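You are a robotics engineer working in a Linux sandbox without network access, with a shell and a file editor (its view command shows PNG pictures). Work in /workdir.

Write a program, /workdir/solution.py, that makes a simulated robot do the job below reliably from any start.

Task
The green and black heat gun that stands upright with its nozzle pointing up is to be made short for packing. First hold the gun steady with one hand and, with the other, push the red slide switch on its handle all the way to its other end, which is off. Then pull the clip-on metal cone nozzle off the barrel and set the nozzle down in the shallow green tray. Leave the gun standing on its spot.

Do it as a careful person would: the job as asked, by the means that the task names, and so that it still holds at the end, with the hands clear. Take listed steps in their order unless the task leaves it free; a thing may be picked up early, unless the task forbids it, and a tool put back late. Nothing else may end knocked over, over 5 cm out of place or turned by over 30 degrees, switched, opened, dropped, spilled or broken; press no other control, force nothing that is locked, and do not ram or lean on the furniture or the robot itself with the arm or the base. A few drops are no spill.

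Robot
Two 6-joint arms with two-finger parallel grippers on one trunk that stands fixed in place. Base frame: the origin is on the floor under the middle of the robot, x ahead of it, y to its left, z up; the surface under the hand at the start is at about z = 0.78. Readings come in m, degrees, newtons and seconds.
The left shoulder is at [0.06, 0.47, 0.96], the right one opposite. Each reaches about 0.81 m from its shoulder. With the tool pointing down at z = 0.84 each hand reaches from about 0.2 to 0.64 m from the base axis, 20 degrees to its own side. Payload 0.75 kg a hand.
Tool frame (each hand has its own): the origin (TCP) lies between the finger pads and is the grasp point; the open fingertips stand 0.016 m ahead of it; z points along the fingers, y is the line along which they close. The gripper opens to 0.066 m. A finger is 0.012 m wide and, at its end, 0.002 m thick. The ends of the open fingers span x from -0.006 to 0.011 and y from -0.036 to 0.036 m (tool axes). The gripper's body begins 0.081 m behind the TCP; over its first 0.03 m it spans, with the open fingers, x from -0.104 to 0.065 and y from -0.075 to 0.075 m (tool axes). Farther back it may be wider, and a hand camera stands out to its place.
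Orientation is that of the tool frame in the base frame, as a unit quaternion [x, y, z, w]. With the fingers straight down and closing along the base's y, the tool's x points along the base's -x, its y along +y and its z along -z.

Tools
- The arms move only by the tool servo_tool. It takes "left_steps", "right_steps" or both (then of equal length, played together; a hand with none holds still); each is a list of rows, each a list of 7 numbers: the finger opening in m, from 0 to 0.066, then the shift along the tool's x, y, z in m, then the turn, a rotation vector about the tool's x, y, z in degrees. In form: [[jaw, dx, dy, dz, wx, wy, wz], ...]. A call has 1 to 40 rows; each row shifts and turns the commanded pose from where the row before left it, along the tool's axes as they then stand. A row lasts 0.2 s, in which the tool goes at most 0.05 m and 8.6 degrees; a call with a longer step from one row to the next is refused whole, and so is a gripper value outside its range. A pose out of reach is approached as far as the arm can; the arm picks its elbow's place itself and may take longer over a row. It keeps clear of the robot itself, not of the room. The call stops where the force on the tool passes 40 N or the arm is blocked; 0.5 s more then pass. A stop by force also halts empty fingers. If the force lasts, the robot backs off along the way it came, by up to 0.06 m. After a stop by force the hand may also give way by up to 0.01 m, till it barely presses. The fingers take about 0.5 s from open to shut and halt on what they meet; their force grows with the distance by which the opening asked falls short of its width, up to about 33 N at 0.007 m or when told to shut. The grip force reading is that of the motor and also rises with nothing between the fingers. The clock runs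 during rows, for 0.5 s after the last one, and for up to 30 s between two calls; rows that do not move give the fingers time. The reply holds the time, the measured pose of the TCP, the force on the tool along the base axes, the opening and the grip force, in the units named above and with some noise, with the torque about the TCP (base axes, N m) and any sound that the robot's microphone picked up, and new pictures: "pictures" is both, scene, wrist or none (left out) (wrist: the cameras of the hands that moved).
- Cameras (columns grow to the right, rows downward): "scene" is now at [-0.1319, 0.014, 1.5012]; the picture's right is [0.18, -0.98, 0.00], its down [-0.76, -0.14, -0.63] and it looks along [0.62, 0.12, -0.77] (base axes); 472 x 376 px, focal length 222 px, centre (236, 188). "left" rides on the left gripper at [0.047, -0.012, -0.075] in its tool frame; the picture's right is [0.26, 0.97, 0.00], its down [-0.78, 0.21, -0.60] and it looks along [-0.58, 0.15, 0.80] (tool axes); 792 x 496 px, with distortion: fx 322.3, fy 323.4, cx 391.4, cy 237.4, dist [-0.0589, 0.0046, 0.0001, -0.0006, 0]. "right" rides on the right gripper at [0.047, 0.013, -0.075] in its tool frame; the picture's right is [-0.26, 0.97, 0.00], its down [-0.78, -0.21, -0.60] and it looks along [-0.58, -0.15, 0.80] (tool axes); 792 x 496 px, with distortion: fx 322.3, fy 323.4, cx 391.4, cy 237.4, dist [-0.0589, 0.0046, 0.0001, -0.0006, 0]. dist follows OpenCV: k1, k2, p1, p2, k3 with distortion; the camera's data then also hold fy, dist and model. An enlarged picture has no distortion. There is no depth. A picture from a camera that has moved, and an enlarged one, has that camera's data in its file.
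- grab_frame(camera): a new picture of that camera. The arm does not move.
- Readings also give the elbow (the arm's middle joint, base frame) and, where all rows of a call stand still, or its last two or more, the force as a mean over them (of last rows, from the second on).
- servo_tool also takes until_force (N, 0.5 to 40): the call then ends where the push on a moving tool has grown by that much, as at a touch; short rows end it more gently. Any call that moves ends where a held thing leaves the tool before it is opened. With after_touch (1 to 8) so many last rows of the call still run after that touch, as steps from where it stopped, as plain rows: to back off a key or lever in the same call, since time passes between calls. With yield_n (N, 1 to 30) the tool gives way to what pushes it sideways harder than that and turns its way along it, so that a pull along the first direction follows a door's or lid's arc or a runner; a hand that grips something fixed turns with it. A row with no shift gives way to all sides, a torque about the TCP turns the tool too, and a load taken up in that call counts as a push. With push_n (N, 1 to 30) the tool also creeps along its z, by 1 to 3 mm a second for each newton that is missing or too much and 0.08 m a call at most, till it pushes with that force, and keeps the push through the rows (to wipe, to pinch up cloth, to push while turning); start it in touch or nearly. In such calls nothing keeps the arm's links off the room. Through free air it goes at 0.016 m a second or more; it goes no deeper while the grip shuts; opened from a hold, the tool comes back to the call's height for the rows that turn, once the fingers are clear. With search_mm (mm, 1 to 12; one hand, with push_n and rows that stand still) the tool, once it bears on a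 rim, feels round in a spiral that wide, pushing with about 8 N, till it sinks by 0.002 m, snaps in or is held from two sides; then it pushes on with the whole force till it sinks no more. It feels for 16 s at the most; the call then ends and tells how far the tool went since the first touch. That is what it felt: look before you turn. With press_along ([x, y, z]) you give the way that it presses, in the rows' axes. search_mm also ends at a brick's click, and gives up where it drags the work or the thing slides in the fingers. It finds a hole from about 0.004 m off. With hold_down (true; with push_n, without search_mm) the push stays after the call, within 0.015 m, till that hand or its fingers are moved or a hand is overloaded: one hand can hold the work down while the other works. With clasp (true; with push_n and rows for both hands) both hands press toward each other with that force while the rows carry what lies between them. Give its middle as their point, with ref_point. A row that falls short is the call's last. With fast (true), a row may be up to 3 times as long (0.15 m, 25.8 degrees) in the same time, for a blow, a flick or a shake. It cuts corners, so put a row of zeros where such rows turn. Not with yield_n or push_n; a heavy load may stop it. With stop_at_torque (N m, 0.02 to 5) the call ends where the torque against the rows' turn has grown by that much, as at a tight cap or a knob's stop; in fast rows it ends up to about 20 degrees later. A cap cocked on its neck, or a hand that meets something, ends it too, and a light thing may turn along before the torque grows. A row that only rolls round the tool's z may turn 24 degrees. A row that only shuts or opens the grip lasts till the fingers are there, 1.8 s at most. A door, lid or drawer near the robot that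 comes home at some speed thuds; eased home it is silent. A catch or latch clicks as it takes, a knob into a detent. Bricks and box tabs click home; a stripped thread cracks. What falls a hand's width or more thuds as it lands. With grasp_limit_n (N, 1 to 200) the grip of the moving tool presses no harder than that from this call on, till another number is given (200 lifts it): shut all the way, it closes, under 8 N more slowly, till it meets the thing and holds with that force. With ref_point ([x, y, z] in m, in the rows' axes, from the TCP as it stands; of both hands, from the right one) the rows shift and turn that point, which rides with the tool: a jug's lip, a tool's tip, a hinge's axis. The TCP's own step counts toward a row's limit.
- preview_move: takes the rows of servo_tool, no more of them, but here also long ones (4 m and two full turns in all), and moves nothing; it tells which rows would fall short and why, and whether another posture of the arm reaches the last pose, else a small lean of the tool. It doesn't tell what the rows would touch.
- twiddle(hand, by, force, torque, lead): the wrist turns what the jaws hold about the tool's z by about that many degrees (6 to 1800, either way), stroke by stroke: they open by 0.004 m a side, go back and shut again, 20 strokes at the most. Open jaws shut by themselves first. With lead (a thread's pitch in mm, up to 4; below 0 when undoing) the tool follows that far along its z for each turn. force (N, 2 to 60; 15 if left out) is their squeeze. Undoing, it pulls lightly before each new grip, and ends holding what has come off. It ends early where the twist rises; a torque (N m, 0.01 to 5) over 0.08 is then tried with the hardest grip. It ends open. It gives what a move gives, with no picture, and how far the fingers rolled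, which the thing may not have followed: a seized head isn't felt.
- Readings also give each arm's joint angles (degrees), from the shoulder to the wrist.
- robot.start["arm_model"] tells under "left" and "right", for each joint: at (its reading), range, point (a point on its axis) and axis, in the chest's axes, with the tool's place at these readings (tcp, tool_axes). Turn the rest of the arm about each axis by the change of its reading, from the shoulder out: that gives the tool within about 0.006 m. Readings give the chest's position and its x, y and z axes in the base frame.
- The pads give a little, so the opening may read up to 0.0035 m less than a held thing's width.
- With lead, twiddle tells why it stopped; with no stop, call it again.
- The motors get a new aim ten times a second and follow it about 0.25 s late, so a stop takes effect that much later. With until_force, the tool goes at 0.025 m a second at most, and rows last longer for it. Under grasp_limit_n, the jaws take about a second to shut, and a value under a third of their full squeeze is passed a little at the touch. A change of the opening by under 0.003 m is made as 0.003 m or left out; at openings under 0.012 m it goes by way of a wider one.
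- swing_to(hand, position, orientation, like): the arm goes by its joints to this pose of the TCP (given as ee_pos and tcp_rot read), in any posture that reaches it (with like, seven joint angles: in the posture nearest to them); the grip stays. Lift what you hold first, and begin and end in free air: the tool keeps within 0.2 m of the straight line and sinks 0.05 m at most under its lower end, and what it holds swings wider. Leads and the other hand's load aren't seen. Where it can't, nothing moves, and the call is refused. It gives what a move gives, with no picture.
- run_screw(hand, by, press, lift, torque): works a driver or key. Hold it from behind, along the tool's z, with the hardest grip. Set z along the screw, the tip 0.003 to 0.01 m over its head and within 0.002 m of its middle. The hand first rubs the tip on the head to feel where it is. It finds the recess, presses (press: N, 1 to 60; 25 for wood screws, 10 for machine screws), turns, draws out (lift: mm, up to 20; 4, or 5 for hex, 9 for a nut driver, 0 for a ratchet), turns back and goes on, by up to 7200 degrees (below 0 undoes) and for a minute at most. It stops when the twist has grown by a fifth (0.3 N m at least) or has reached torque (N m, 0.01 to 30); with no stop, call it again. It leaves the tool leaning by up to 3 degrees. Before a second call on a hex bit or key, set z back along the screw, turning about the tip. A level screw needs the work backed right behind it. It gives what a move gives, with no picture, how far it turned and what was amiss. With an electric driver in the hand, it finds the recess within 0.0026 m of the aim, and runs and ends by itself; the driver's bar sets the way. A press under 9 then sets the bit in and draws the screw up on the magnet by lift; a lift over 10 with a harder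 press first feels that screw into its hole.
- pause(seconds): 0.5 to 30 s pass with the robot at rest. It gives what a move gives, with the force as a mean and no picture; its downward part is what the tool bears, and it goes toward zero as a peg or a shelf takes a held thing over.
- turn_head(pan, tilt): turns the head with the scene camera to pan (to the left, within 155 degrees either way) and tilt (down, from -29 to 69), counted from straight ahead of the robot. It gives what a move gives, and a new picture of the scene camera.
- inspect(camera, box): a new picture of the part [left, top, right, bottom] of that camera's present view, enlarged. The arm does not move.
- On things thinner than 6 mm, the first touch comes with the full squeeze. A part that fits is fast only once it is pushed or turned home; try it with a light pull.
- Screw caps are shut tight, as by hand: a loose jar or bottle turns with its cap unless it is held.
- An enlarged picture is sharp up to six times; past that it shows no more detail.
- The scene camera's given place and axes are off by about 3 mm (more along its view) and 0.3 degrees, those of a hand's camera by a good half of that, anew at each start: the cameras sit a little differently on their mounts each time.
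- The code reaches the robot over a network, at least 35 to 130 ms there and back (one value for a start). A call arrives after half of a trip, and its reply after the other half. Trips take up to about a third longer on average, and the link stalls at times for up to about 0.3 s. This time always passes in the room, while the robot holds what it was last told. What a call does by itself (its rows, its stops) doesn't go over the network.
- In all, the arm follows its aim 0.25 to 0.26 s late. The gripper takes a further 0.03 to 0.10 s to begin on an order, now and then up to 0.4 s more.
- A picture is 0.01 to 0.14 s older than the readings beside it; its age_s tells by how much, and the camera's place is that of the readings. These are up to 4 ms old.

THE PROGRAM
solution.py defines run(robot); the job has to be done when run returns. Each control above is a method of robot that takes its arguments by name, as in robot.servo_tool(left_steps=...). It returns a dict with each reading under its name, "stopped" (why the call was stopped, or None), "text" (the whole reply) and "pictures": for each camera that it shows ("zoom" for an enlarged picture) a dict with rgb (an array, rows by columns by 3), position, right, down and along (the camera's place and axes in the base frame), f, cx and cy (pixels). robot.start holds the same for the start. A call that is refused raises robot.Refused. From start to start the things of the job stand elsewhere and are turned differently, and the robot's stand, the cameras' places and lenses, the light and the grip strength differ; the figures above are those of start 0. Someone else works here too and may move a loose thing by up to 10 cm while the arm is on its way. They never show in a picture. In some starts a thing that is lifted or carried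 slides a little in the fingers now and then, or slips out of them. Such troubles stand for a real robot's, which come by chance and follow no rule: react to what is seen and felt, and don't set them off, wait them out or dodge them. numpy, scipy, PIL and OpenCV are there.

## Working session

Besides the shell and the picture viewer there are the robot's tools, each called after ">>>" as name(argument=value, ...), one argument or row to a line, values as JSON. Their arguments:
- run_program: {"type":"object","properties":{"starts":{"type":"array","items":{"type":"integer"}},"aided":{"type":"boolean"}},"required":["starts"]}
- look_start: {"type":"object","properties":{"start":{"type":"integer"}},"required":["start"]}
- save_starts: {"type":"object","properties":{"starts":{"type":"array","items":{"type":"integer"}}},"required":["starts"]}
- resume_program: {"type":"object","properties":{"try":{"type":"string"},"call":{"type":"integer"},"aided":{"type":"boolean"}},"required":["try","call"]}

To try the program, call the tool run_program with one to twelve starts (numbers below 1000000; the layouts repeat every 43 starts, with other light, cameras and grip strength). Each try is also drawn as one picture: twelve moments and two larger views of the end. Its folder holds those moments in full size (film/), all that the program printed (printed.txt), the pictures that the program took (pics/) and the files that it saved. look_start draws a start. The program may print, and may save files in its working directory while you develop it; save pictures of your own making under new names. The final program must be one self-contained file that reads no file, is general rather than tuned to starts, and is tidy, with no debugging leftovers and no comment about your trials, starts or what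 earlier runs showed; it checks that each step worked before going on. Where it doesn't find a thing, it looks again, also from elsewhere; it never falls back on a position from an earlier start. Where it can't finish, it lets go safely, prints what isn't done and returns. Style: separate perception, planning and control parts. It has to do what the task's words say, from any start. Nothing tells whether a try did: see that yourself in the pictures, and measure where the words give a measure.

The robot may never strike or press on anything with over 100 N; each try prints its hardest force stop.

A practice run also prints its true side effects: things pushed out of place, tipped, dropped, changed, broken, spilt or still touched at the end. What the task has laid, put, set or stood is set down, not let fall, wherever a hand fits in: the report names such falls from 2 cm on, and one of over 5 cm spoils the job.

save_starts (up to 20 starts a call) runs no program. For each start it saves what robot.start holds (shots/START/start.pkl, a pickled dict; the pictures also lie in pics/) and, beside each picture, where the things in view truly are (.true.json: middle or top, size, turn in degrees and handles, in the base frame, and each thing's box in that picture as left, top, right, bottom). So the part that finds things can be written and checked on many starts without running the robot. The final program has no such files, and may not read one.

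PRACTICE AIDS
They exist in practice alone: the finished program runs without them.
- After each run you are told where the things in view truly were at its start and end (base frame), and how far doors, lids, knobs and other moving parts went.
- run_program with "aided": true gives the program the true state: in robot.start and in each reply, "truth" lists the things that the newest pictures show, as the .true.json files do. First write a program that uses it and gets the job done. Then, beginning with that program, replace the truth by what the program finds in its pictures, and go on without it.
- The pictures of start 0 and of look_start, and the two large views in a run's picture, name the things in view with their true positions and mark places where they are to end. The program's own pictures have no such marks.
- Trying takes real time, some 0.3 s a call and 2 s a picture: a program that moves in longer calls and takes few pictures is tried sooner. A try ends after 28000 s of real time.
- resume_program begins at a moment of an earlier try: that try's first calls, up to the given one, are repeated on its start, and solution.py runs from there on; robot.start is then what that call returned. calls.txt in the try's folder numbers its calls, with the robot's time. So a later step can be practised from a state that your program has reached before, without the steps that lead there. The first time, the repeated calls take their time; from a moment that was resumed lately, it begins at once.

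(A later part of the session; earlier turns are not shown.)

```bash
cd /workdir; cat parts/00_head.py parts/10_kin.py parts/20_shapes.py
```

```text
import functools
import itertools

import cv2
import numpy as np
from scipy import ndimage
from scipy.sparse.csgraph import dijkstra
from scipy.spatial.distance import cdist
from scipy.spatial.transform import Rotation

UP = np.array([0.0, 0.0, 1.0])
BENCH = 0.78


def unit(v):
    v = np.asarray(v, float)
    return v / np.linalg.norm(v, axis=-1, keepdims=True)


def rot(vec):
    """Rotation matrix of a rotation vector in radians."""
    return Rotation.from_rotvec(vec).as_matrix()


def rotvec(matrix):
    return Rotation.from_matrix(matrix).as_rotvec()


def pose(position, matrix=None):
    T = np.eye(4)
    T[:3, 3] = position
    if matrix is not None:
        T[:3, :3] = matrix
    return T


def inv(T):
    return pose(-T[:3, :3].T @ T[:3, 3], T[:3, :3].T)


def apply(T, points):
    return np.asarray(points, float) @ T[:3, :3].T + T[:3, 3]


def shifted(T, shift):
    """The pose T moved by a shift in base axes."""
    return pose(T[:3, 3] + shift, T[:3, :3])


def backed(T, distance):
    """The tool pose T drawn back along its fingers."""
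    return shifted(T, -distance * T[:3, 2])


def standing(x, y, yaw):
    """The pose of something that stands on the bench."""
    return pose([x, y, BENCH], rot([0, 0, yaw]))


def heading(vector):
    return np.arctan2(vector[1], vector[0])


def tool_axes(azimuth, pitch, roll):
    """Fingers toward azimuth, pitched down; at roll 0 they close level with the camera below (radians)."""
    z = np.array([np.cos(pitch) * np.cos(azimuth), np.cos(pitch) * np.sin(azimuth), -np.sin(pitch)])
    y = np.array([-np.sin(azimuth), np.cos(azimuth), 0.0])
    x = np.cross(y, z)
    c, s = np.cos(roll), np.sin(roll)
    return np.column_stack([c * x + s * y, c * y - s * x, z])


def line(start, end, step, degrees):
    """Poses from just after start up to end, at most step metres and so many degrees apart."""
    shift, turn = end[:3, 3] - start[:3, 3], rotvec(start[:3, :3].T @ end[:3, :3])
    count = int(max(1, np.ceil(np.linalg.norm(shift) / step), np.ceil(np.degrees(np.linalg.norm(turn)) / degrees)))
    return [pose(start[:3, 3] + shift * t, start[:3, :3] @ rot(turn * t)) for t in np.arange(1, count + 1) / count]


class Trouble(Exception):
    """A step could not be done."""


class Kinematics:
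    """One arm: waist, shoulder, elbow and a spherical wrist. Angles are in radians."""
    UPPER, FORE, HAND = np.array([0.0596, 0.3]), 0.3, 0.1997

    def __init__(self, model, chest):
        used = [j for j, (lo, hi) in enumerate(model['range']) if hi > lo]
        self.used = used
        self.limits = np.radians(np.array(model['range'])[used])
        self.shoulder = np.array(model['point'][1]) + chest
        self.sign = float(np.sign(model['axis'][0][2]))

    def from_reading(self, degrees):
        return np.radians(np.array(degrees)[self.used])

    def to_reading(self, q):
        out = np.zeros(7)
        out[self.used] = np.degrees(q)
        return out.tolist()

    @staticmethod
    def _rz(a):
        c, s = np.cos(a), np.sin(a)
        return np.array([[c, -s, 0], [s, c, 0], [0, 0, 1.0]])

    @staticmethod
    def _ry(a):
        c, s = np.cos(a), np.sin(a)
        return np.array([[c, 0, s], [0, 1.0, 0], [-s, 0, c]])

    def forward(self, q):
        """Tool pose, elbow and wrist."""
        upper = self._rz(self.sign * q[0]) @ self._ry(q[1])
        elbow = self.shoulder + upper @ [self.UPPER[0], 0, self.UPPER[1]]
        fore = upper @ self._ry(q[2])
        wrist = elbow + self.FORE * fore[:, 2]
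        R = fore @ self._rz(self.sign * q[3]) @ self._ry(q[4]) @ self._rz(self.sign * q[5])
        return pose(wrist + self.HAND * R[:, 2], R), elbow, wrist

    def solutions(self, T, margin=0.0):
        """Elbow-up postures that reach the tool pose T with this margin to the joints' ends."""
        d = T[:3, 3] - self.HAND * T[:3, 2] - self.shoulder
        upper, lean = np.hypot(*self.UPPER), np.arctan2(*self.UPPER)
        span = np.linalg.norm(d)
        cos_bend = (span ** 2 - upper ** 2 - self.FORE ** 2) / (2 * upper * self.FORE)
        if abs(cos_bend) > 1:
            return []
        bend, waist = np.arccos(cos_bend), np.arctan2(d[1], d[0])
        lift = np.arctan2(np.hypot(d[0], d[1]), d[2]) - lean - np.arctan2(
            self.FORE * np.sin(bend), upper + self.FORE * cos_bend)
        W = (self._rz(waist) @ self._ry(lift + bend + lean)).T @ T[:3, :3]
        found = []
        for s in (1, -1):
            q = np.array([self.sign * waist, lift, bend + lean,
                          self.sign * np.arctan2(s * W[1, 2], s * W[0, 2]),
                          s * np.arccos(np.clip(W[2, 2], -1, 1)),
                          self.sign * np.arctan2(s * W[2, 1], -s * W[2, 0])])
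            if np.all(q > self.limits[:, 0] + margin) and np.all(q < self.limits[:, 1] - margin):
                found.append(q)
        return found

    def nearest(self, T, like, margin=0.0):
        found = self.solutions(T, margin)
        return min(found, key=lambda q: np.abs(q - like).sum()) if found else None

    def jacobian(self, q):
        """Shift of the TCP for each joint's turn."""
        here = self.forward(q)[0][:3, 3]
        return np.column_stack([(self.forward(q + 1e-6 * step)[0][:3, 3] - here) / 1e-6 for step in np.eye(6)])


# ----------------------------------------------------------------------------------------------
# Shapes. The gun's frame stands on the bench under the barrel, with x along the handle.
# ----------------------------------------------------------------------------------------------

BACKGROUND, BLACK, GREEN, RED, BLUE, METAL, CAGE = range(7)

SLOPE = 0.411
SLIDE = np.array([-np.cos(SLOPE), 0.0, np.sin(SLOPE)])
SLIDE_NORMAL = np.array([np.sin(SLOPE), 0.0, np.cos(SLOPE)])
SWITCH_ON = np.array([0.0761, 0.0, 0.0886])
SWITCH_HALF = np.array([0.006, 0.0081, 0.0072])
SWITCH_TRAVEL = 0.016
HANDLE = pose([0, 0, 0.0883], rot([0, np.pi / 2 + 0.397, 0]))
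BARREL_WIDTH = 0.056
COLLAR_WIDTH = 0.039
NOZZLE_FOOT = 0.236
NOZZLE_PROFILE = [(0.0, 0.0194), (0.0023, 0.0194), (0.009, 0.0194), (0.0158, 0.0194),
                  (0.0432, 0.0063), (0.06, 0.0048)]
TRAY_HALF = np.array([0.12, 0.085])
TRAY_HEIGHT, TRAY_FLOOR = 0.03, 0.004


def oval(a, b=None, power=2.0):
    t = np.arange(24) * np.pi / 12
    c, s = np.cos(t), np.sin(t)
    r = (np.abs(c) ** power + np.abs(s) ** power) ** (-1 / power)
    return np.column_stack([a * r * c, (b or a) * r * s])


def octagon(a, b, cut):
    half = np.array([[a, b - cut], [a - cut, b], [cut - a, b], [-a, b - cut]])
    return np.vstack([half, -half])


def loft(sections, colours, place=np.eye(4)):
    """Closed mesh through (height, outline) sections: corners, triangles and their colours."""
    k, n = len(sections[0][1]), len(sections)
    corners = np.vstack([np.c_[xy, np.full(k, z)] for z, xy in sections]
                        + [[0, 0, sections[0][0]], [0, 0, sections[-1][0]]])
    faces, paint = [], []
    for j in range(k):
        after = (j + 1) % k
        for i in range(n - 1):
            a, b = i * k + j, i * k + after
            faces += [(a, b, b + k), (a, b + k, a + k)]
            paint += [colours[i]] * 2
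        faces += [(n * k, after, j), (n * k + 1, (n - 1) * k + j, (n - 1) * k + after)]
        paint += [colours[0], colours[-1]]
    return apply(place, corners), np.array(faces), np.array(paint)


def block(half, cut, colour, place):
    a, b, h = half
    end, side = octagon(a - cut, b - cut, 1e-5), octagon(a, b, cut)
    return loft([(-h, end), (cut - h, side), (h - cut, side), (h, end)], [colour] * 3, place)


def nozzle_part(place=np.eye(4)):
    return loft([(z, oval(r)) for z, r in NOZZLE_PROFILE], [METAL, BLUE, METAL, METAL, METAL], place)


def switch_part(slid):
    return block(SWITCH_HALF, 0.0022, RED, pose(SWITCH_ON + slid * SLIDE, rot([0, SLOPE, 0])))


@functools.lru_cache(maxsize=8)
def gun_shape(slid=0.0, nozzle=True):
    """The gun with its switch slid so far toward off (None leaves the switch out)."""
    parts = [
        loft([(0, oval(0.0305, 0.0315, 3.2)), (0.0146, oval(0.0362, power=3.2)), (0.0939, oval(0.036, power=3.2)),
              (0.123, oval(0.0364, 0.039, 2.3)), (0.1547, oval(0.0291)), (0.195, oval(0.0279)),
              (0.2285, oval(0.027))], [BLACK, GREEN, BLACK, BLACK, BLACK, CAGE]),
        loft([(0.02, oval(0.0238, 0.0197, 2.6)), (0.0541, oval(0.0238, 0.0197, 2.6)),
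              (0.11, oval(0.0243, 0.0207, 2.6)), (0.1513, oval(0.0225, 0.0194, 2.6))], [GREEN, BLACK, BLACK], HANDLE),
        block([0.0109, 0.0355, 0.025], 0.0065, BLACK, pose([0.1548, 0, 0.025])),
        loft([(0.2285, oval(0.017)), (NOZZLE_FOOT if nozzle else 0.252, oval(0.017))], [METAL])]
    if slid is not None:
        parts.append(switch_part(slid))
    if nozzle:
        parts.append(nozzle_part(NOZZLE_SEAT))
    return Shape(parts)


class Shape:
    """A coloured triangle mesh that tells which of its edges a camera sees."""

    def __init__(self, parts):
        first = np.cumsum([0] + [len(corners) for corners, _, _ in parts])
        self.corners = np.vstack([p[0] for p in parts])
        self.faces = np.vstack([p[1] + n for p, n in zip(parts, first)])
        self.paint = np.concatenate([p[2] for p in parts])
        sides = np.sort(self.faces[:, [0, 1, 1, 2, 2, 0]].reshape(-1, 2), axis=1)
        order = np.lexsort(sides.T)
        self.edges, self.edge_faces = sides[order[::2]], (order // 3).reshape(-1, 2)

    def outline(self, view, place, spacing=5):
        """Points on the visible silhouette and colour borders, their outward directions in the
        picture, and the colours inside and outside of them."""
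        Q = apply(inv(view.T) @ place, self.corners)
        a, b, c = (Q[self.faces[:, i]] for i in range(3))
        normal = np.cross(b - a, c - a)
        offset = np.sum(normal * a, axis=1)
        front = offset < 0
        one, two = self.edge_faces.T
        border = front[one] & front[two] & (self.paint[one] != self.paint[two])
        drawn = np.flatnonzero(((front[one] != front[two]) | border) & (Q[self.edges, 2].min(axis=1) > 0.02))
        uv = view.project(Q)
        run = uv[self.edges[:, 1]] - uv[self.edges[:, 0]]
        length = np.minimum(np.linalg.norm(run[drawn], axis=1), 40 * spacing)
        ends = np.cumsum(length)
        marks = np.arange(spacing / 2, length.sum(), spacing)
        index = np.searchsorted(ends, marks)
        edge, t = drawn[index], ((ends[index] - marks) / length[index])[:, None]
        start, end = self.edges[edge].T
        X = Q[start] * (1 - t) + Q[end] * t
        a, b, c = a[front], b[front], c[front]
        through = (X @ np.cross(a, b).T <= 0) & (X @ np.cross(b, c).T <= 0) & (X @ np.cross(c, a).T <= 0)
        depth = offset[front] / (X @ normal[front].T - 1e-18)
        covered = (through & (depth > 0) & (depth < 1 - 0.002 / np.linalg.norm(X, axis=1)[:, None])).any(axis=1)
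        keep = ~covered & view.contains(view.project(X), 4)
        edge, t, start, end = edge[keep], t[keep], start[keep], end[keep]
        inner = np.where(front[one[edge]], one[edge], two[edge])
        outer = one[edge] + two[edge] - inner
        outward = unit(run[edge][:, ::-1] * [1, -1] + 1e-9)
        outward *= -np.sign(np.sum(outward * (uv[self.faces[inner]].mean(axis=1) - uv[start]), axis=1))[:, None]
        points = self.corners[start] * (1 - t) + self.corners[end] * t
        return points, outward, self.paint[inner], np.where(front[outer], self.paint[outer], BACKGROUND)


NOZZLE_SEAT = pose([0, 0, NOZZLE_FOOT])
NOZZLE, SEATED_NOZZLE = Shape([nozzle_part()]), Shape([nozzle_part(NOZZLE_SEAT)])


class Solid:
    """A union of boxes with rounded edges, each given as (pose of its middle, half sizes, radius)."""

    def __init__(self, boxes):
        self.boxes = list(boxes)
        self.frames = np.array([inv(T) for T, _, _ in self.boxes])
        self.radius = np.array([[radius] for _, _, radius in self.boxes])
        self.core = np.array([[half] for _, half, _ in self.boxes]) - self.radius[..., None]

    def gap(self, balls):
        """The least distance from these balls (x, y, z, radius)."""
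        local = balls[:, :3] @ self.frames[:, :3, :3].transpose(0, 2, 1) + self.frames[:, None, :3, 3]
        over = np.abs(local) - self.core
        distance = np.linalg.norm(np.maximum(over, 0), axis=2) + np.minimum(over.max(axis=2), 0)
        return np.min(distance - self.radius - balls[:, 3])

    def corners(self, pad=0.0):
        signs = np.array(list(itertools.product((-1, 1), repeat=3)))
        return [apply(T, signs * (np.array(half) + pad)) for T, half, _ in self.boxes]


def upright_box(low, high, radius=0.0):
    return pose(np.add(low, high) / 2), np.subtract(high, low) / 2, radius


def gun_solid(place):
    boxes = [upright_box([-0.037, -0.038, 0], [0.037, 0.038, 0.145], 0.02),
             upright_box([-0.028, -0.028, 0.1], [0.028, 0.028, 0.24], 0.028),
             upright_box([-0.019, -0.019, 0.2], [0.019, 0.019, 0.276], 0.019),
             upright_box([-0.007, -0.007, 0.25], [0.007, 0.007, 0.298], 0.007),
             (HANDLE @ pose([0, 0, 0.08]), [0.024, 0.021, 0.08], 0.014),
             upright_box([0.143, -0.036, 0], [0.166, 0.036, 0.051], 0.004),
             (pose(SWITCH_ON, rot([0, SLOPE, 0])), SWITCH_HALF, 0.002)]
    return Solid((place @ T, half, radius) for T, half, radius in boxes)


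def tray_walls(place):
    (a, b), h, wall = TRAY_HALF, TRAY_HEIGHT, 0.008
    boxes = [upright_box([-a, -b, 0], [wall - a, b, h]), upright_box([a - wall, -b, 0], [a, b, h]),
             upright_box([-a, -b, 0], [a, wall - b, h]), upright_box([-a, b - wall, 0], [a, b, h])]
    return [(place @ T, half, radius) for T, half, radius in boxes]


# The robot is modelled as balls (x, y, z, radius). A finger's cross-sections in the tool
# frame are z, lowest x, highest x and thickness.
FINGER = np.array([(0.016, -0.002, 0.0085, 0.0025), (-0.04, -0.015, 0.024, 0.02),
                   (-0.05, -0.018, 0.033, 0.023), (-0.07, -0.02, 0.033, 0.023)])
FINGER_TIP = np.array([0.0032, 0.0, 0.016])
HAND_BALLS = np.array([(x, y, -0.088, 0.017) for x in (-0.02, 0, 0.02) for y in np.linspace(-0.062, 0.062, 7)]
                      + [(0.054, y, -0.083, 0.014) for y in (-0.012, 0.012)]
                      + [(-0.085, y, -0.103, 0.024) for y in (-0.01, 0.01)] + [(-0.05, 0, -0.117, 0.022)]
                      + [(0, 0, z, 0.036) for z in (-0.125, -0.15, -0.175, -0.2)])


@functools.lru_cache(maxsize=64)
def finger_balls(opening):
    balls = []
    for z in (0.0145, 0.01, 0.004, -0.004, -0.014, -0.026, -0.04, -0.055):
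        low, high, thick = (np.interp(-z, -FINGER[:, 0], FINGER[:, k]) for k in (1, 2, 3))
        balls += [(x, side * (opening + thick) / 2, z, thick / 2)
                  for side in (1, -1) for x in np.linspace(low + thick / 2, high - thick / 2, 3)]
    return np.array(balls)


def finger_pieces(opening, pad=0.0):
    """Convex pieces of both fingers, as corner points in the tool frame."""
    return [np.array([[x, side * (opening / 2 + y), z + pad]
                      for z, low, high, thick in pair
                      for x in np.linspace(low - pad, high + pad, 3) for y in (-pad, thick + pad)])
            for side in (1, -1) for pair in zip(FINGER, FINGER[1:])]


def placed(T, balls):
    return np.column_stack([apply(T, balls[:, :3]), balls[:, 3]])


def arm_balls(kin, q, opening):
    """The balls of an arm's fingers and those of the rest of it, in the base frame."""
    T, elbow, wrist = kin.forward(q)
    links = np.vstack([np.linspace([*wrist, 0.04], [*elbow, 0.045], 8)[1:],
                       np.linspace([*elbow, 0.05], [*kin.shoulder, 0.05], 5)[1:]])
    return placed(T, finger_balls(round(opening, 3))), np.vstack([placed(T, HAND_BALLS), links])


def ball_gap(one, other):
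    return np.min(cdist(one[:, :3], other[:, :3]) - one[:, 3:] - other[:, 3])
```

```bash
cd /workdir; cat parts/30_vision.py
```

```text
# ----------------------------------------------------------------------------------------------
# Perception
# ----------------------------------------------------------------------------------------------

class View:
    """A picture with its camera's data. Its cover holds for each pixel the distance of anything known to be in the way."""

    def __init__(self, picture):
        self.rgb = cv2.GaussianBlur(np.float32(picture['rgb']), (0, 0), 0.7)
        self.size = np.array(self.rgb.shape[1::-1])
        self.focal = np.array([picture['f'], picture.get('fy', picture['f'])])
        self.centre = np.array([picture['cx'], picture['cy']]) - 0.5
        self.dist = np.array(picture.get('dist', np.zeros(5)), float)
        axes = np.column_stack([picture['right'], picture['down'], picture['along']])
        self.T = pose(picture['position'], Rotation.from_matrix(axes).as_matrix())
        self.cover = np.full(self.rgb.shape[:2], np.inf, np.float32)

    def project(self, points):
        """Pixels of points in the camera's frame."""
        xy = points[..., :2] / np.maximum(points[..., 2:], 1e-3)
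        r2 = np.minimum(np.sum(xy * xy, axis=-1, keepdims=True), 4.0)
        return self.focal * xy * (1 + r2 * (self.dist[0] + r2 * self.dist[1])) + self.centre

    def pixels(self, points):
        """Pixels of points in the base frame."""
        return self.project(apply(inv(self.T), points))

    def rays(self, pixels):
        """Directions in the base frame that these pixels look along."""
        seen = xy = (np.asarray(pixels, float) - self.centre) / self.focal
        for _ in range(6):
            r2 = np.sum(xy * xy, axis=-1, keepdims=True)
            xy = seen / (1 + r2 * (self.dist[0] + r2 * self.dist[1]))
        return unit(np.concatenate([xy, np.ones_like(xy[..., :1])], axis=-1)) @ self.T[:3, :3].T

    def point_at(self, pixel, height):
        """The point at this height that a pixel shows."""
        ray = self.rays(pixel)
        return self.T[:3, 3] + ray * (height - self.T[2, 3]) / ray[2]

    def contains(self, pixels, margin=0):
        return np.all((pixels >= margin) & (pixels <= self.size - 1 - margin), axis=-1)

    def sample(self, image, pixels):
        """Values of an image of this view's size at the nearest pixels."""
        at = np.clip(np.round(pixels).astype(int), 0, self.size - 1)
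        return image[at[..., 1], at[..., 0]]

    def hide(self, pieces, place=np.eye(4)):
        """Blanks out what these convex pieces cover."""
        for piece in pieces:
            points = apply(inv(self.T) @ place, piece)
            points = points[points[:, 2] > 0.005]
            if len(points) > 2:
                hull = cv2.convexHull(np.clip(self.project(points), -4000, 4000).astype(np.int32))
                cv2.fillConvexPoly(self.cover, hull, 0)

    def add_cover(self, balls):
        rays = self.rays(np.stack(np.meshgrid(*[np.arange(1.5, n, 4) for n in self.size]), -1))
        sight = balls[:, :3] - self.T[:3, 3]
        tangent = np.sqrt(np.maximum(np.sum(sight ** 2, axis=1) - balls[:, 3] ** 2, 0))
        depth = np.where((rays @ sight.T > tangent) & (tangent > 0), tangent, np.inf).min(axis=2)
        self.cover = np.minimum(self.cover, cv2.resize(np.float32(depth), self.size.tolist(), interpolation=cv2.INTER_NEAREST))

    def green(self):
        """How surely each pixel has the bright green of the gun and the tray, from 0 to 1."""
        r, g, b = np.moveaxis(self.rgb, 2, 0)
        return np.clip(((g - np.maximum(r, b)) / (g + 8) - 0.28) / 0.12, 0, 1)

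    def free(self, pixels, distance=np.inf):
        """Whether nothing is in the way at these pixels, up to a distance."""
        return self.contains(pixels) & (self.sample(self.cover, pixels) >= distance)


DARKNESS = np.array([-1, -1, -1]) / 3
TINTS = {GREEN: np.array([-0.5, 1, -0.5]), BLUE: np.array([-1.5, 0, 1.5]), RED: np.array([1, -0.5, -0.5])}


def edge_signals(inner, outer):
    """For each outline point, the mix of colour channels that should fall on the way outward."""
    mix = np.outer(outer == BACKGROUND, DARKNESS)
    for colour, tint in TINTS.items():
        mix[inner == colour] = tint
        mix[outer == colour] = -tint
    return mix


def depth_needed(view, points, inner, outer):
    """How far the sight must be free at outline points. A black edge does not show before the black robot."""
    black = np.isin(inner, (BLACK, CAGE)) & (outer == BACKGROUND)
    return np.where(black, np.inf, np.linalg.norm(points - view.T[:3, 3], axis=1))


def find_edges(view, shape, place, reach):
    """Looks across the predicted outline, reach pixels either way, for the edges of the picture.
    Returns the outline's points, their directions, the pixels found and each one's weight."""
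    points, outward, inner, outer = shape.outline(view, place)
    mix, pixels = edge_signals(inner, outer), view.pixels(apply(place, points))
    depth = depth_needed(view, apply(place, points), inner, outer)
    use = mix.any(axis=1) & view.free(pixels, depth)
    points, outward, inner, outer, mix, pixels, depth = (
        v[use] for v in (points, outward, inner, outer, mix, pixels, depth))
    if not use.any():
        return points, outward, pixels, np.zeros(0)
    steps = np.arange(-reach - 1.5, reach + 1.6, 0.5)
    across = pixels[:, None] + steps[:, None] * outward[:, None]
    along = (outward[:, ::-1] * [1, -1])[:, None]
    profile = sum(cv2.remap(view.rgb, np.float32(across + k * along), None, cv2.INTER_LINEAR,
                            borderMode=cv2.BORDER_REPLICATE) for k in (-1.5, 0, 1.5)) / 3
    signal = np.einsum('nsk,nk->ns', profile, mix)
    fall = (signal[:, :-4] - signal[:, 4:]) / (profile.mean(axis=(1, 2))[:, None] + 20)
    fall = np.where(((inner == METAL) & (outer == BACKGROUND))[:, None], np.abs(fall), fall)
    steps = steps[2:-2]
    row = np.arange(len(fall))
    best = np.argmax((fall * np.exp(-0.5 * (steps / reach) ** 2))[:, 1:-1], axis=1) + 1
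    before, peak, after = fall[row, best - 1], fall[row, best], fall[row, best + 1]
    offset = steps[best] + 0.5 * np.clip(0.5 * (before - after) / (before - 2 * peak + after - 1e-9), -1, 1)
    found = pixels + offset[:, None] * outward
    clear = (peak > 0.06) & (peak >= before) & (peak >= after) & view.free(found, depth)
    trust = np.select([inner == CAGE, (inner == RED) | (inner == BLUE) | (outer == BLUE)], [0.5, 1.5], 1.0)
    return points, outward, found, clear * np.minimum(peak / 0.2, 1) * trust


def best_shifts(view, shape, place, reach, count):
    """The shifts in the picture, up to reach pixels, at which the outline matches best, with their scores."""
    points, outward, inner, outer = shape.outline(view, place, 8)
    pixels, mix = view.pixels(apply(place, points)), edge_signals(inner, outer)
    pad = int(reach) + 12
    soft = np.pad(cv2.GaussianBlur(view.rgb, (0, 0), 3), ((pad, pad), (pad, pad), (0, 0)), 'edge')
    level = soft.mean(axis=2) + 20
    tinted, dark, cover = soft / level[..., None], -0.5 * np.log(level), np.pad(view.cover, pad)
    depths = depth_needed(view, apply(place, points), inner, outer)
    shifts = np.arange(-(int(reach) // 3), int(reach) // 3 + 1) * 3
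    score = np.zeros((len(shifts), len(shifts)))
    for pixel, way, channels, colour, depth in zip(pixels, outward, mix, inner, depths):
        if channels.any():
            inside, outside = (np.ix_(v + pad + shifts, u + pad + shifts)
                               for u, v in np.round([pixel - 5 * way, pixel + 5 * way]).astype(int))
            fall = dark[inside] - dark[outside] if channels.sum() else (tinted[inside] - tinted[outside]) @ channels
            fall = np.abs(fall) if colour == METAL and channels.sum() else fall
            free = np.minimum(cover[inside], cover[outside]) >= depth
            score += np.clip(fall / 0.25, -0.3, 1) * free * (3 if colour == RED else 1)
    rows, columns = np.nonzero(score == ndimage.maximum_filter(score, 5))
    order = np.argsort(-score[rows, columns])[:count]
    return [(np.array([shifts[columns[i]], shifts[rows[i]]]), score[rows[i], columns[i]]) for i in order]


class Fit:
    """A shape's pose as found in a picture, the share of its outline that matched, and how many points did."""

    def __init__(self, place, share, support):
        self.place, self.share, self.support = place, share, support

    def good(self):
        return self.share > 0.3 and self.support >= 25


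def refine_pose(view, shape, prior, pivot, spread, start=None, reaches=(12, 8, 5, 3, 3)):
    """Fits the outline to the picture. The pose may leave the prior by a turn about the pivot and a
    shift; spread holds the six standard deviations of these, in base axes."""
    def moved(x):
        turn = rot(x[:3])
        return pose(pivot + x[3:] - turn @ pivot, turn) @ prior

    spread, x = np.asarray(spread, float), np.zeros(6)
    if start is not None:
        change = start @ inv(prior)
        x = np.r_[rotvec(change[:3, :3]), apply(change, pivot) - pivot]
    share = support = 0
    for reach in reaches:
        points, outward, found, weight = find_edges(view, shape, moved(x), reach)
        if np.count_nonzero(weight) < 12:
            return Fit(prior, 0, 0)

        def misses(x):
            return np.sum((view.pixels(apply(moved(x), points)) - found) * outward, axis=1)

        miss, scale = misses(x), reach / 4
        slopes = np.column_stack([(misses(x + 1e-6 * e) - miss) / 1e-6 for e in np.eye(6)])
        step = np.zeros(6)
        for i in range(10):
            soft = scale * (3 if i < 2 else 1)
            w = 0.3 * weight ** 2 / (soft ** 2 + (miss + slopes @ step) ** 2)
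            step = np.linalg.solve(slopes.T @ (slopes * w[:, None]) + np.diag(spread ** -2),
                                   -slopes.T @ (w * miss) - x / spread ** 2)
        x = x + step
        distance = np.linalg.norm(apply(moved(x), points) - view.T[:3, 3], axis=1)
        matched = (np.abs(misses(x)) < np.maximum(1.5, 0.001 * view.focal[0] / distance)) & (weight > 0)
        share, support = matched.mean(), int(matched.sum())
    return Fit(moved(x), share, support)


def search_pose(view, shape, prior, pivot, spread, reach):
    """Like refine_pose, for a prior that may be reach pixels off."""
    points = shape.outline(view, prior, 8)[0]
    if len(points) < 10:
        return Fit(prior, 0, 0)
    eye, middle = view.T[:3, 3], apply(prior, points.mean(axis=0))
    pixel, distance = view.pixels(middle), np.linalg.norm(middle - eye)
    fits = [refine_pose(view, shape, prior, pivot, spread,
                        shifted(prior, eye + distance * view.rays(pixel + shift) - middle), (16, 12, 8, 5, 3, 3))
            for shift, _ in best_shifts(view, shape, prior, reach, 3)]
    return max(fits, key=lambda fit: fit.support * fit.share)
```

```bash
cd /workdir; cat parts/35_scene.py
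```

```text
CELL = 0.005
GRID = np.stack(np.meshgrid(np.arange(0.15, 0.85, CELL), np.arange(-1.0, 0.9, CELL), [BENCH], indexing='ij'), -1)[:, :, 0]


def from_above(view, image, shift=(0, 0, 0)):
    """An image of the view laid out over the bench's grid, and which cells the view shows."""
    points = apply(inv(view.T), GRID + shift)
    pixels = view.project(points)
    return (cv2.remap(np.float32(image), np.float32(pixels), None, cv2.INTER_LINEAR),
            view.free(pixels) & (points[..., 2] > 0.3 * np.linalg.norm(points, axis=-1)))


class Bench:
    """The light strip of the work top: its near and far edge and its brightness."""
    WIDTH = 0.365

    def __init__(self, view):
        rgb, seen = from_above(view, view.rgb)
        seen &= np.abs(GRID[..., 1]) < 0.6
        light = rgb.min(axis=2)
        self.level = np.percentile(light[seen], 85)
        self.colour = np.median(rgb[seen & (light >= self.level)], axis=0)
        bare = seen & (light > 0.65 * self.level) & (np.ptp(rgb / self.colour, axis=2) < 0.1)
        share = np.minimum(bare.sum(axis=1) / np.maximum(seen.sum(axis=1), 20), 0.4)
        strips = np.convolve(share, np.ones(round(self.WIDTH / CELL)) * CELL / self.WIDTH, 'valid')
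        self.found = strips.max() > 0.25
        self.near = GRID[np.argmax(strips), 0, 0]
        self.far = self.near + self.WIDTH
        self.cells = (GRID[..., 0] > self.near + 0.01) & (GRID[..., 0] < self.far - 0.01)

    def dark(self, view):
        """How surely each pixel is black, from 0 to 1."""
        return np.clip((0.6 - view.rgb.max(axis=2) / self.level) / 0.2, 0, 1)


def gun_candidates(view, bench):
    """Places where a narrow green body seems to stand under a black barrel, the likeliest first."""
    green, dark = view.green(), bench.dark(view)
    sight = GRID - view.T[:3, 3]
    toward = unit(sight * [1, 1, 0])
    side = np.cross(UP, toward)

    def mean(image, heights, offsets, depth):
        return np.mean([np.multiply(*from_above(view, image, z * UP + y * side - depth * toward))
                        for z in heights for y in offsets], axis=0)

    body = mean(green, (0.025, 0.05, 0.075), (-0.03, -0.015, 0, 0.015, 0.03), 0.025)
    barrel = mean(dark, (0.12, 0.15, 0.18), (-0.015, 0, 0.015), 0.025)
    under = mean(green, (-0.02,), (-0.02, 0, 0.02), 0.04)
    beside = np.minimum(*(mean(np.maximum(green, dark), (0.03, 0.06), (y,), 0) for y in (-0.055, 0.055)))
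    score = ndimage.gaussian_filter(np.sqrt(body) * barrel * (1 - under) * (1 - beside), 1) * bench.cells
    peaks = (score == ndimage.maximum_filter(score, 15)) & (score > 0.15)
    return GRID[peaks][np.argsort(-score[peaks])][:3]


def fit_standing(view, shape, places, reach):
    """The best fit of a thing on the bench, begun from the best matching of these places."""
    starts = []
    for place in places:
        points = shape.outline(view, place, 8)[0]
        for shift, score in best_shifts(view, shape, place, reach, 1) if len(points) > 10 else []:
            middle = apply(place, points.mean(axis=0))
            moved = view.point_at(view.pixels(middle) + shift, middle[2])
            starts.append((score - 0.3 * len(points), shifted(place, moved - middle)))
    starts.sort(key=lambda start: -start[0])
    fits = [refine_pose(view, shape, place, place[:3, 3], [0.005, 0.005, 0.3, 0.02, 0.02, 0.001])
            for _, place in starts[:5]]
    return max(fits, key=lambda fit: fit.share * np.sqrt(fit.support), default=Fit(places[0], 0, 0))


def fit_gun(view, shape, place, widest):
    """The gun near a place, turned from it by up to so many degrees."""
    for turns, reach in ((np.arange(-widest, widest + 1, 15), 36), (np.arange(-12, 13, 3), 3)):
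        fit = fit_standing(view, shape, [place @ pose([0, 0, 0], rot(turn * UP)) for turn in np.radians(turns)], reach)
        place = fit.place = standing(*apply(fit.place, 0.12 * UP)[:2], heading(fit.place[:, 0]))
    return fit


def green_evidence(view):
    """For each cell of the grid: 1 where the tray's green is seen, -1 where not, 0 where hidden."""
    green, seen = from_above(view, view.green(), 0.6 * TRAY_HEIGHT * UP)
    return np.float32((2 * green - 1) * seen)


def tray_has_moved(view, tray):
    evidence = green_evidence(view)
    outside = (np.abs(apply(inv(tray), GRID)[..., :2]) - TRAY_HALF).max(axis=2)
    wrong = ((outside < -0.02) & (evidence < -0.5)) | ((outside > 0.02) & (outside < 0.12) & (evidence > 0.5))
    return ndimage.binary_opening(wrong, np.ones((2, 2))).sum() * CELL ** 2 > 0.0015


def find_tray(view):
    """The tray's pose, or None."""
    evidence = green_evidence(view)
    offsets = np.stack(np.meshgrid(*[np.arange(-36, 37) * CELL] * 2, indexing='ij'), -1)
    best = (0.4 * 4 * TRAY_HALF.prod() / CELL ** 2, None)
    for yaw in np.radians(np.arange(0, 180, 4)):
        outside = (np.abs(offsets @ rot([0, 0, yaw])[:2, :2]) - TRAY_HALF).max(axis=2)
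        inside, ring = np.float32(outside < 0.003), np.float32((outside >= 0.003) & (outside < 0.025))
        score = (cv2.filter2D(evidence, -1, inside, borderType=cv2.BORDER_CONSTANT)
                 - cv2.filter2D(np.maximum(evidence, 0), -1, ring, borderType=cv2.BORDER_CONSTANT))
        if score.max() > best[0]:
            best = score.max(), standing(*GRID[score == score.max()][0, :2], yaw)
    return best[1]


def find_clutter(view, bench):
    """Boxes round the large dark things on the bench that the view does not hide."""
    dark, seen = from_above(view, bench.dark(view) - view.green())
    patches, _ = ndimage.label(ndimage.binary_opening((dark > 0.5) & seen & bench.cells, np.ones((7, 7))))
    return [upright_box(GRID[rows.start, columns.start] - [CELL, CELL, 0],
                        GRID[rows.stop - 1, columns.stop - 1] + [CELL, CELL, 0.125])
            for rows, columns in ndimage.find_objects(patches)]


def nozzle_candidates(view, bench):
    """Points where something small stands out from the plain bench or tray floor, the likeliest first."""
    smooth = cv2.medianBlur(np.uint8(np.clip(view.rgb, 0, 255)), 61)
    odd = np.abs(np.log(view.rgb.sum(axis=2) + 30) - np.log(smooth.sum(axis=2) + 30.0))
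    odd, seen = from_above(view, np.clip(odd - 0.1, 0, 0.4), 0.012 * UP)
    score = ndimage.gaussian_filter(odd * (seen & bench.cells), 2)
    peaks = (score == ndimage.maximum_filter(score, 11)) & (score > 0.02)
    return GRID[peaks][np.argsort(-score[peaks])][:3] + 0.012 * UP


def fit_loose_nozzle(view, point, floor):
    """The nozzle near a point, standing or fallen onto its side."""
    lying = rot([0, np.radians(104), 0])
    turns = [np.eye(3), *(rot(turn * UP) @ R for turn in np.radians(np.arange(0, 360, 15)) for R in (lying,))]
    places = [pose([*(point - 0.006 * R[:, 2])[:2], floor - nozzle_part(pose([0, 0, 0], R))[0][:, 2].min()], R) for R in turns]
    return fit_standing(view, NOZZLE, places, 24)


def switch_position(view, gun):
    """How far the switch has slid toward off, or None if too little of it is seen."""
    r, g, b = np.moveaxis(view.rgb, 2, 0)
    red = np.clip(((r - np.maximum(g, b)) / (r + 8) - 0.3) / 0.15, 0, 1)
    evidence, best = (2 * red - 1) * (view.cover > 0), (0.45, None)
    for slid in np.arange(-0.003, SWITCH_TRAVEL + 0.0031, 0.0005):
        mask = np.zeros(red.shape, np.uint8)
        corners = view.pixels(apply(gun, switch_part(slid)[0]))
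        cv2.fillConvexPoly(mask, cv2.convexHull(np.round(16 * corners).astype(np.int32)), 1, shift=4)
        if mask.any() and evidence[mask > 0].mean() > best[0]:
            best = evidence[mask > 0].mean(), slid
    return best[1]
```

```bash
cd /workdir; cat parts/40_plan.py
```

```text
# ----------------------------------------------------------------------------------------------
# Planning. Every option has a cost: about 1 for each thing that is tight, infinite if unsafe.
# ----------------------------------------------------------------------------------------------

OPEN = 0.066
STANDOFF = 0.1
PULL_LIFT = 0.05
HOVER = 0.07
PARK = np.radians([0, -25, 85, 0, 105, 0])
OTHER = {'left': 'right', 'right': 'left'}


class World:
    """What was last seen on the bench."""

    def __init__(self, bench, gun, tray, clutter):
        self.bench, self.gun, self.tray, self.clutter = bench, gun, tray, clutter

    def things(self):
        return self.clutter + tray_walls(self.tray)

    def room(self):
        shelf = upright_box([self.bench.far - 0.02, -2, BENCH + 0.47], [2, 2, 2])
        return Solid([upright_box([-1, -2, 0], [2, 2, BENCH]), shelf] + self.things())

    def with_gun_at(self, gun):
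        return World(self.bench, gun, self.tray, self.clutter)


def tightness(value, least, ample):
    return np.inf if value < least else 2 * (max(ample - value, 0) / (ample - least)) ** 2


def postures_through(kin, poses):
    """The best unbroken series of postures through the poses, and its cost."""
    margin, best = np.radians(10), (np.inf, None)
    for first in kin.solutions(poses[0], margin):
        series = [first]
        for T in poses[1:]:
            q = kin.nearest(T, series[-1], margin)
            if q is None or np.abs(q - series[-1]).max() > np.radians(45):
                break
            series.append(q)
        else:
            angles = np.degrees(series)
            cost = (tightness(np.abs(angles[:, 4]).min(), 17, 32) + 1.5 * tightness(angles[:, 2].min(), 47, 80)
                    + tightness(np.min(175 - np.abs(angles[:, [3, 5]])), 10, 30) + 0.3 * (angles[0, 3] / 120) ** 2)
            best = min(best, (cost, series), key=lambda option: option[0])
    return best


class Stance:
    """A way for one arm to work on a thing. The grip is the tool's pose in the thing's frame;
    the postures lead from there back to where the approach begins."""

    def __init__(self, kin, grip, poses, opening, cost):
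        self.kin, self.grip, self.opening = kin, grip, opening
        strain, self.postures = postures_through(kin, poses)
        self.cost = cost + strain

    def balls(self):
        return [arm_balls(self.kin, q, self.opening) for q in self.postures]

    def sweep(self):
        return np.vstack([part for parts in self.balls for part in parts])

    def add_clearance(self, room, gun, low=False):
        """Adds the cost of what is near. Low work brings the fingers down to the bench."""
        fingers, body = (np.vstack(part) for part in zip(*self.balls))
        self.cost += tightness(gun.gap(body), 0.012, 0.03)
        if low:
            self.cost += (tightness(room.gap(body), 0.008, 0.025) + tightness(gun.gap(fingers), 0.004, 0.03)
                          + tightness(Solid(room.boxes[1:]).gap(fingers), 0.001, 0.02))
        else:
            self.cost += tightness(room.gap(self.sweep()), 0.018, 0.04)


def cheapest(stances, count):
    return sorted((s for s in stances if s.cost < np.inf), key=lambda s: s.cost)[:count]


def clear_ones(stances, world, count, low=False):
    room, gun, stances = world.room(), gun_solid(world.gun), cheapest(stances, 5 * count)
    for stance in stances:
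        stance.add_clearance(room, gun, low)
    return cheapest(stances, count)


def approach_poses(T):
    return [backed(T, distance) for distance in np.linspace(0, STANDOFF, 4)]


def headings_from(kin, point, widest):
    return heading(point - kin.shoulder) + np.radians(np.arange(-widest, widest + 1, 15))


def barrel_holds(kin, world, also_at=()):
    """Ways to hold the gun round its barrel, where it stands and at these further places."""
    stances = []
    for azimuth, pitch, roll in itertools.product(headings_from(kin, world.gun[:3, 3], 60), (-10, 0, 12, 24), (0, np.pi)):
        R = tool_axes(azimuth, np.radians(pitch), roll)
        grip = inv(world.gun) @ pose(world.gun[:3, 3] + 0.175 * UP - R @ [FINGER_TIP[0], 0, -0.004], R)
        cost = 0.3 * ((pitch - 6) / 18) ** 2
        for place in also_at:
            cost += sum(s.cost for s in clear_ones([Stance(kin, grip, approach_poses(place @ grip), OPEN, 0)],
                                                   world.with_gun_at(place), 1)) or np.inf
        stances.append(Stance(kin, grip, approach_poses(world.gun @ grip), OPEN, cost))
    return clear_ones(stances, world, 24)


@functools.lru_cache(maxsize=1)
def push_grips():
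    """Poses in the gun's frame at which the shut fingertips just touch the back of the switch. The cost
    grows as a touch that is a little off gets glancing, or as the hand comes near the gun."""
    switch = pose(SWITCH_ON, np.column_stack([SLIDE, np.cross(SLIDE_NORMAL, SLIDE), SLIDE_NORMAL]))
    normals = unit([(1, a, b) for a in np.linspace(-2, 2, 33) for b in np.linspace(-2, 2, 33)])
    extent = (apply(inv(switch), switch_part(0)[0]) @ -normals.T).max(axis=0)
    asides = np.outer(np.arange(-6, 7), [0, 0.001, 0])
    errors = np.array([(0, 0, 0), (0, 0.003, 0), (0, -0.003, 0), (0, 0, 0.0025)])
    tip = np.vstack(finger_pieces(0.0)[::3]) - FINGER_TIP
    gun, fingers, grips = Solid(gun_solid(np.eye(4)).boxes[:-1]), finger_balls(0.0), []
    for angles in itertools.product(range(0, 360, 15), range(15, 80, 10), range(0, 360, 20)):
        R = tool_axes(*np.radians(angles))
        corners = tip @ R.T @ switch[:3, :3]
        offsets = asides + [0, 0, -0.0022 - corners[:, 2].min()]
        if offsets[0, 2] > 0.005:
            continue
        touch = -(extent + (corners @ normals.T).max(axis=0) + (offsets[:, None] + errors) @ normals.T) / normals[:, 0]
        square = normals[touch.argmax(axis=2), 0]
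        best = np.argmax(square.min(axis=1) + square.mean(axis=1) - 5 * np.abs(asides[:, 1]))
        grip = pose(apply(switch, offsets[best] + [touch[best, 0].max(), 0, 0]) - R @ FINGER_TIP, R)
        end = shifted(grip, SWITCH_TRAVEL * SLIDE)
        cost = (2 * tightness(square[best].min(), 0.7, 1.0) + tightness(gun.gap(placed(end, HAND_BALLS)), 0.014, 0.035)
                + tightness(gun.gap(placed(end, fingers[fingers[:, 2] < -0.01])), 0.004, 0.012))
        if cost < np.inf:
            grips.append((grip, cost))
    return grips


def switch_pushes(kin, world):
    stances = []
    for grip, cost in push_grips():
        T = world.gun @ grip
        poses = [world.gun @ shifted(grip, SWITCH_TRAVEL * SLIDE)] + approach_poses(T)[1:]
        stances.append(Stance(kin, grip, poses, 0.0, cost))
    return clear_ones(stances, world, 50)


def nozzle_pulls(kin, world):
    """Ways to pull the nozzle by its collar. A steep hand can later set it down more upright."""
    stances = []
    for azimuth, pitch in itertools.product(headings_from(kin, world.gun[:3, 3], 60), range(0, 41, 8)):
        R = tool_axes(azimuth, np.radians(pitch), 0)
        T = pose(world.gun[:3, 3] + 0.2455 * UP - R @ [FINGER_TIP[0], 0, 0.001 - 0.005 * R[2, 2]], R)
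        poses = [shifted(T, PULL_LIFT * UP)] + approach_poses(T)
        stances.append(Stance(kin, inv(world.gun) @ T, poses, OPEN, 0.6 * ((40 - pitch) / 30) ** 2))
    return clear_ones(stances, world, 24)


def nozzle_picks(kin, world, nozzle):
    """Ways to take a loose nozzle by its collar with the fingertips just clear of what it rests on."""
    floor, collar = nozzle_part(nozzle)[0][:, 2].min(), apply(nozzle, [0, 0, 0.009])
    tips, stances = np.vstack(finger_pieces(OPEN)[::3]), []
    for spin, swing in itertools.product(np.radians(np.arange(0, 360, 15)), repeat=2):
        R = nozzle[:3, :3] @ rot([0, 0, spin]) @ rot([0, swing, 0])
        if R[2, 2] > -0.7 or abs(R[2, 1]) > 0.3:
            continue
        T = pose(collar - FINGER_TIP[0] * R[:, 0], R)
        back = max(0, (floor + 0.002 - apply(T, tips)[:, 2].min()) / -R[2, 2])
        T = backed(T, back)
        stances.append(Stance(kin, inv(nozzle) @ T, approach_poses(T), OPEN, tightness(-back, -0.013, -0.004)))
    return clear_ones(stances, world, 30, low=True)


def nozzle_layings(kin, world, nozzle):
    """Ways to set the nozzle, held at this pose in the tool's frame, on the tray's floor,
    either near upright or flat on its side."""
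    points = np.vstack([nozzle_part(nozzle)[0]] + finger_pieces(COLLAR_WIDTH)[::3])
    middle, stances = apply(nozzle, [0, 0, 0.02]), []
    for azimuth, pitch, roll in itertools.product(headings_from(kin, world.tray[:3, 3], 75), range(40, 91, 5), (0, np.pi)):
        R = tool_axes(azimuth, np.radians(pitch), roll)
        tilt = np.degrees(np.arccos(np.clip(R[2] @ nozzle[:3, 2], -1, 1)))
        topple = min((tilt / 25) ** 2, 2 + ((tilt - 100) / 25) ** 2)
        for offset in ((0, 0), (0.04, 0), (-0.04, 0), (0, 0.025), (0, -0.025)):
            position = apply(world.tray, [*offset, 0]) - R @ middle
            position[2] = BENCH + TRAY_FLOOR - (points @ R[2]).min()
            T = pose(position, R)
            stances.append(Stance(kin, inv(world.tray) @ T, [shifted(T, up * UP) for up in (0, HOVER / 2, HOVER)],
                                  COLLAR_WIDTH, topple + 0.3 * any(offset)))
    return clear_ones(stances, world, 100, low=True)


def best_beside(stances, balls):
    """The cost and the best of the stances while the other arm stands at these balls."""
    best = (np.inf, None)
    for stance in stances:
        if stance.cost < best[0]:
            cost = stance.cost + tightness(ball_gap(stance.sweep(), balls), 0.022, 0.05)
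            best = min(best, (cost, stance), key=lambda option: option[0])
    return best


def plan_hold(kins, world, tasks):
    """The cost, the arm and the hold that best let the other arm do the first task. The later tasks
    count too, but can have another hold."""
    regrip, options = 1.5, []
    for name, kin in kins.items():
        ways = [task(kins[OTHER[name]], world) for task in tasks]
        for hold in barrel_holds(kin, world):
            costs = [best_beside(stances, np.vstack(hold.balls[0]))[0] + (carry_cost(kins[OTHER[name]], world)
                     if task is nozzle_pulls else 0) for task, stances in zip(tasks, ways)]
            options.append((name, hold, np.array(costs)))
    if not options:
        return np.inf, None, None
    anew = regrip + np.min([hold.cost + costs for _, hold, costs in options], axis=0)
    return min(((hold.cost + costs[0] + np.minimum(costs, anew)[1:].sum(), name, hold) for name, hold, costs in options),
               key=lambda option: option[0])


def carry_cost(kin, world):
    return tightness(-np.linalg.norm(world.tray[:2, 3] - kin.shoulder[:2]), -0.7, -0.55)


def nearer_places(kins, world):
    """Free places near the gun's own at which both arms reach it better, the best first."""
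    x, y, yaw = *world.gun[:2, 3], heading(world.gun[:, 0])
    outline = np.array([(0, 0, 0.02, 0.043), (0.06, 0, 0.03, 0.025), (0.11, 0, 0.02, 0.025),
                        (0.155, -0.024, 0.02, 0.016), (0.155, 0.024, 0.02, 0.016)])
    things, options = Solid(world.things()), []
    nearest = min(things.gap(placed(world.gun, outline)), 0.015)
    for dx, dy, turn in itertools.product(np.arange(-3, 4) * 0.025, np.arange(-9, 10) * 0.02, np.radians([-25, 0, 25])):
        place = standing(x + dx, y + dy, yaw + turn)
        feet = placed(place, outline)
        reach = max(np.linalg.norm(place[:2, 3] - kin.shoulder[:2]) for kin in kins.values())
        if (np.hypot(dx, dy) > 0.02 and np.min(feet[:, 0] - feet[:, 3]) > world.bench.near + 0.005
                and np.max(feet[:, 0] + feet[:, 3]) < world.bench.far - 0.005 and things.gap(feet) > 0.015
                and min(things.gap(placed(T, outline)) for T in line(world.gun, place, 0.02, 8)) >= nearest):
            options.append((np.hypot(dx, dy) + 0.05 * abs(turn) + 4 * max(reach - 0.72, 0), place))
    return [place for _, place in sorted(options, key=lambda option: option[0])]


def plan_shift(kins, world, place):
    """The cost, the arm and the hold with which to move the gun to a place."""
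    return min(((hold.cost, name, hold) for name, kin in kins.items() for hold in barrel_holds(kin, world, [place])),
               key=lambda option: option[0], default=(np.inf, None, None))


def plan_nearer(kins, world, tasks):
    """The cost of the tasks after a move of the gun, and the place to move it to."""
    best, tried = (np.inf, None), []
    for place in nearer_places(kins, world):
        if all(np.abs(place - other).max() > 0.035 for other in tried):
            tried.append(place)
            cost = plan_hold(kins, world.with_gun_at(place), tasks)[0] + 0.5 * plan_shift(kins, world, place)[0]
            best = min(best, (cost, place), key=lambda option: option[0])
            if best[0] < 3.5 + 0.5 * len(tried) or len(tried) == 15:
                break
    return best


def plan_route(kin, start, goal, opening, world, other, load=np.zeros((0, 4))):
    """Postures that lead from start to goal by straight joint moves, clear of the room, the gun
    and the other arm's balls. The load is given as balls in the tool's frame."""
    room, gun = world.room(), gun_solid(world.gun)

    def gaps(q):
        balls = np.vstack([*arm_balls(kin, q, opening), placed(kin.forward(q)[0], load)])
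        return np.array([room.gap(balls), gun.gap(balls), ball_gap(balls, other)])

    wanted = np.minimum([0.045, 0.04, 0.05], np.minimum(gaps(start), gaps(goal)) - 0.004)

    def free(q):
        return kin.forward(q)[0][0, 3] > 0.12 and np.all(gaps(q) > wanted)

    def clear(a, b):
        count = 3 + int(np.abs((b - a) * [1, 1, 1, 0.4, 0.4, 0.2]).max() / np.radians(2))
        return all(free(q) for q in random.permutation(np.linspace(a, b, count)[1:-1]))

    random = np.random.default_rng(0)
    if clear(start, goal):
        return short_swings(kin, start, goal)
    nodes = np.array([start, goal] + [q for q in via_postures(kin, start, goal, random) if free(q)])
    lengths = cdist(*[nodes * [1, 1, 1, 0.5, 0.5, 0.3]] * 2) + 0.5
    checked = set()
    for _ in range(1500):
        before = dijkstra(lengths, indices=1, return_predecessors=True)[1]
        if before[0] < 0:
            break
        route = [0]
        while route[-1] != 1:
            route.append(before[route[-1]])
        for a, b in zip(route, route[1:]):
            if (a, b) not in checked and not clear(nodes[a], nodes[b]):
                lengths[a, b] = lengths[b, a] = 0
                break
            checked.add((a, b))
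        else:
            return [q for a, b in zip(route, route[1:]) for q in short_swings(kin, nodes[a], nodes[b])]
    raise Trouble('there is no free way for the arm')


def via_postures(kin, start, goal, random):
    """Postures to go by: drawn back from either end, folded up as when parked, or in between."""
    vias = [kin.nearest(shifted(backed(kin.forward(q)[0], back), up * UP), q, np.radians(5)) for q in (start, goal)
            for back, up in ((0.06, 0.02), (0, 0.08), (0.06, 0.1), (0.12, 0.06), (0.04, 0.2), (0.12, 0.2))]
    for along in np.linspace(0, 1, 120):
        q = start + along * (goal - start)
        q[1:3] += random.uniform() * (PARK[1:3] - q[1:3])
        vias.append(q + np.radians([15, 10, 15, 20, 20, 10]) * random.normal(size=6))
    low, high = kin.limits.T + np.radians([[8], [-8]])
    return [q for q in vias if q is not None and np.all((q > low) & (q < high)) and q[2] > 0.8 and abs(q[4]) > 0.15]


def short_swings(kin, a, b):
    """Splits a joint move until the tool stays near a straight line in each piece."""
    postures = np.linspace(a, b, 9)
    path = np.array([kin.forward(q)[0][:3, 3] for q in postures])
    if np.abs(path - np.linspace(path[0], path[-1], 9)).max() < 0.09 and path[:, 2].min() > path[[0, -1], 2].min() - 0.025:
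        return [b]
    middle = max(postures[3:6], key=lambda q: abs(q[4]))
    return short_swings(kin, a, middle) + short_swings(kin, middle, b)
```

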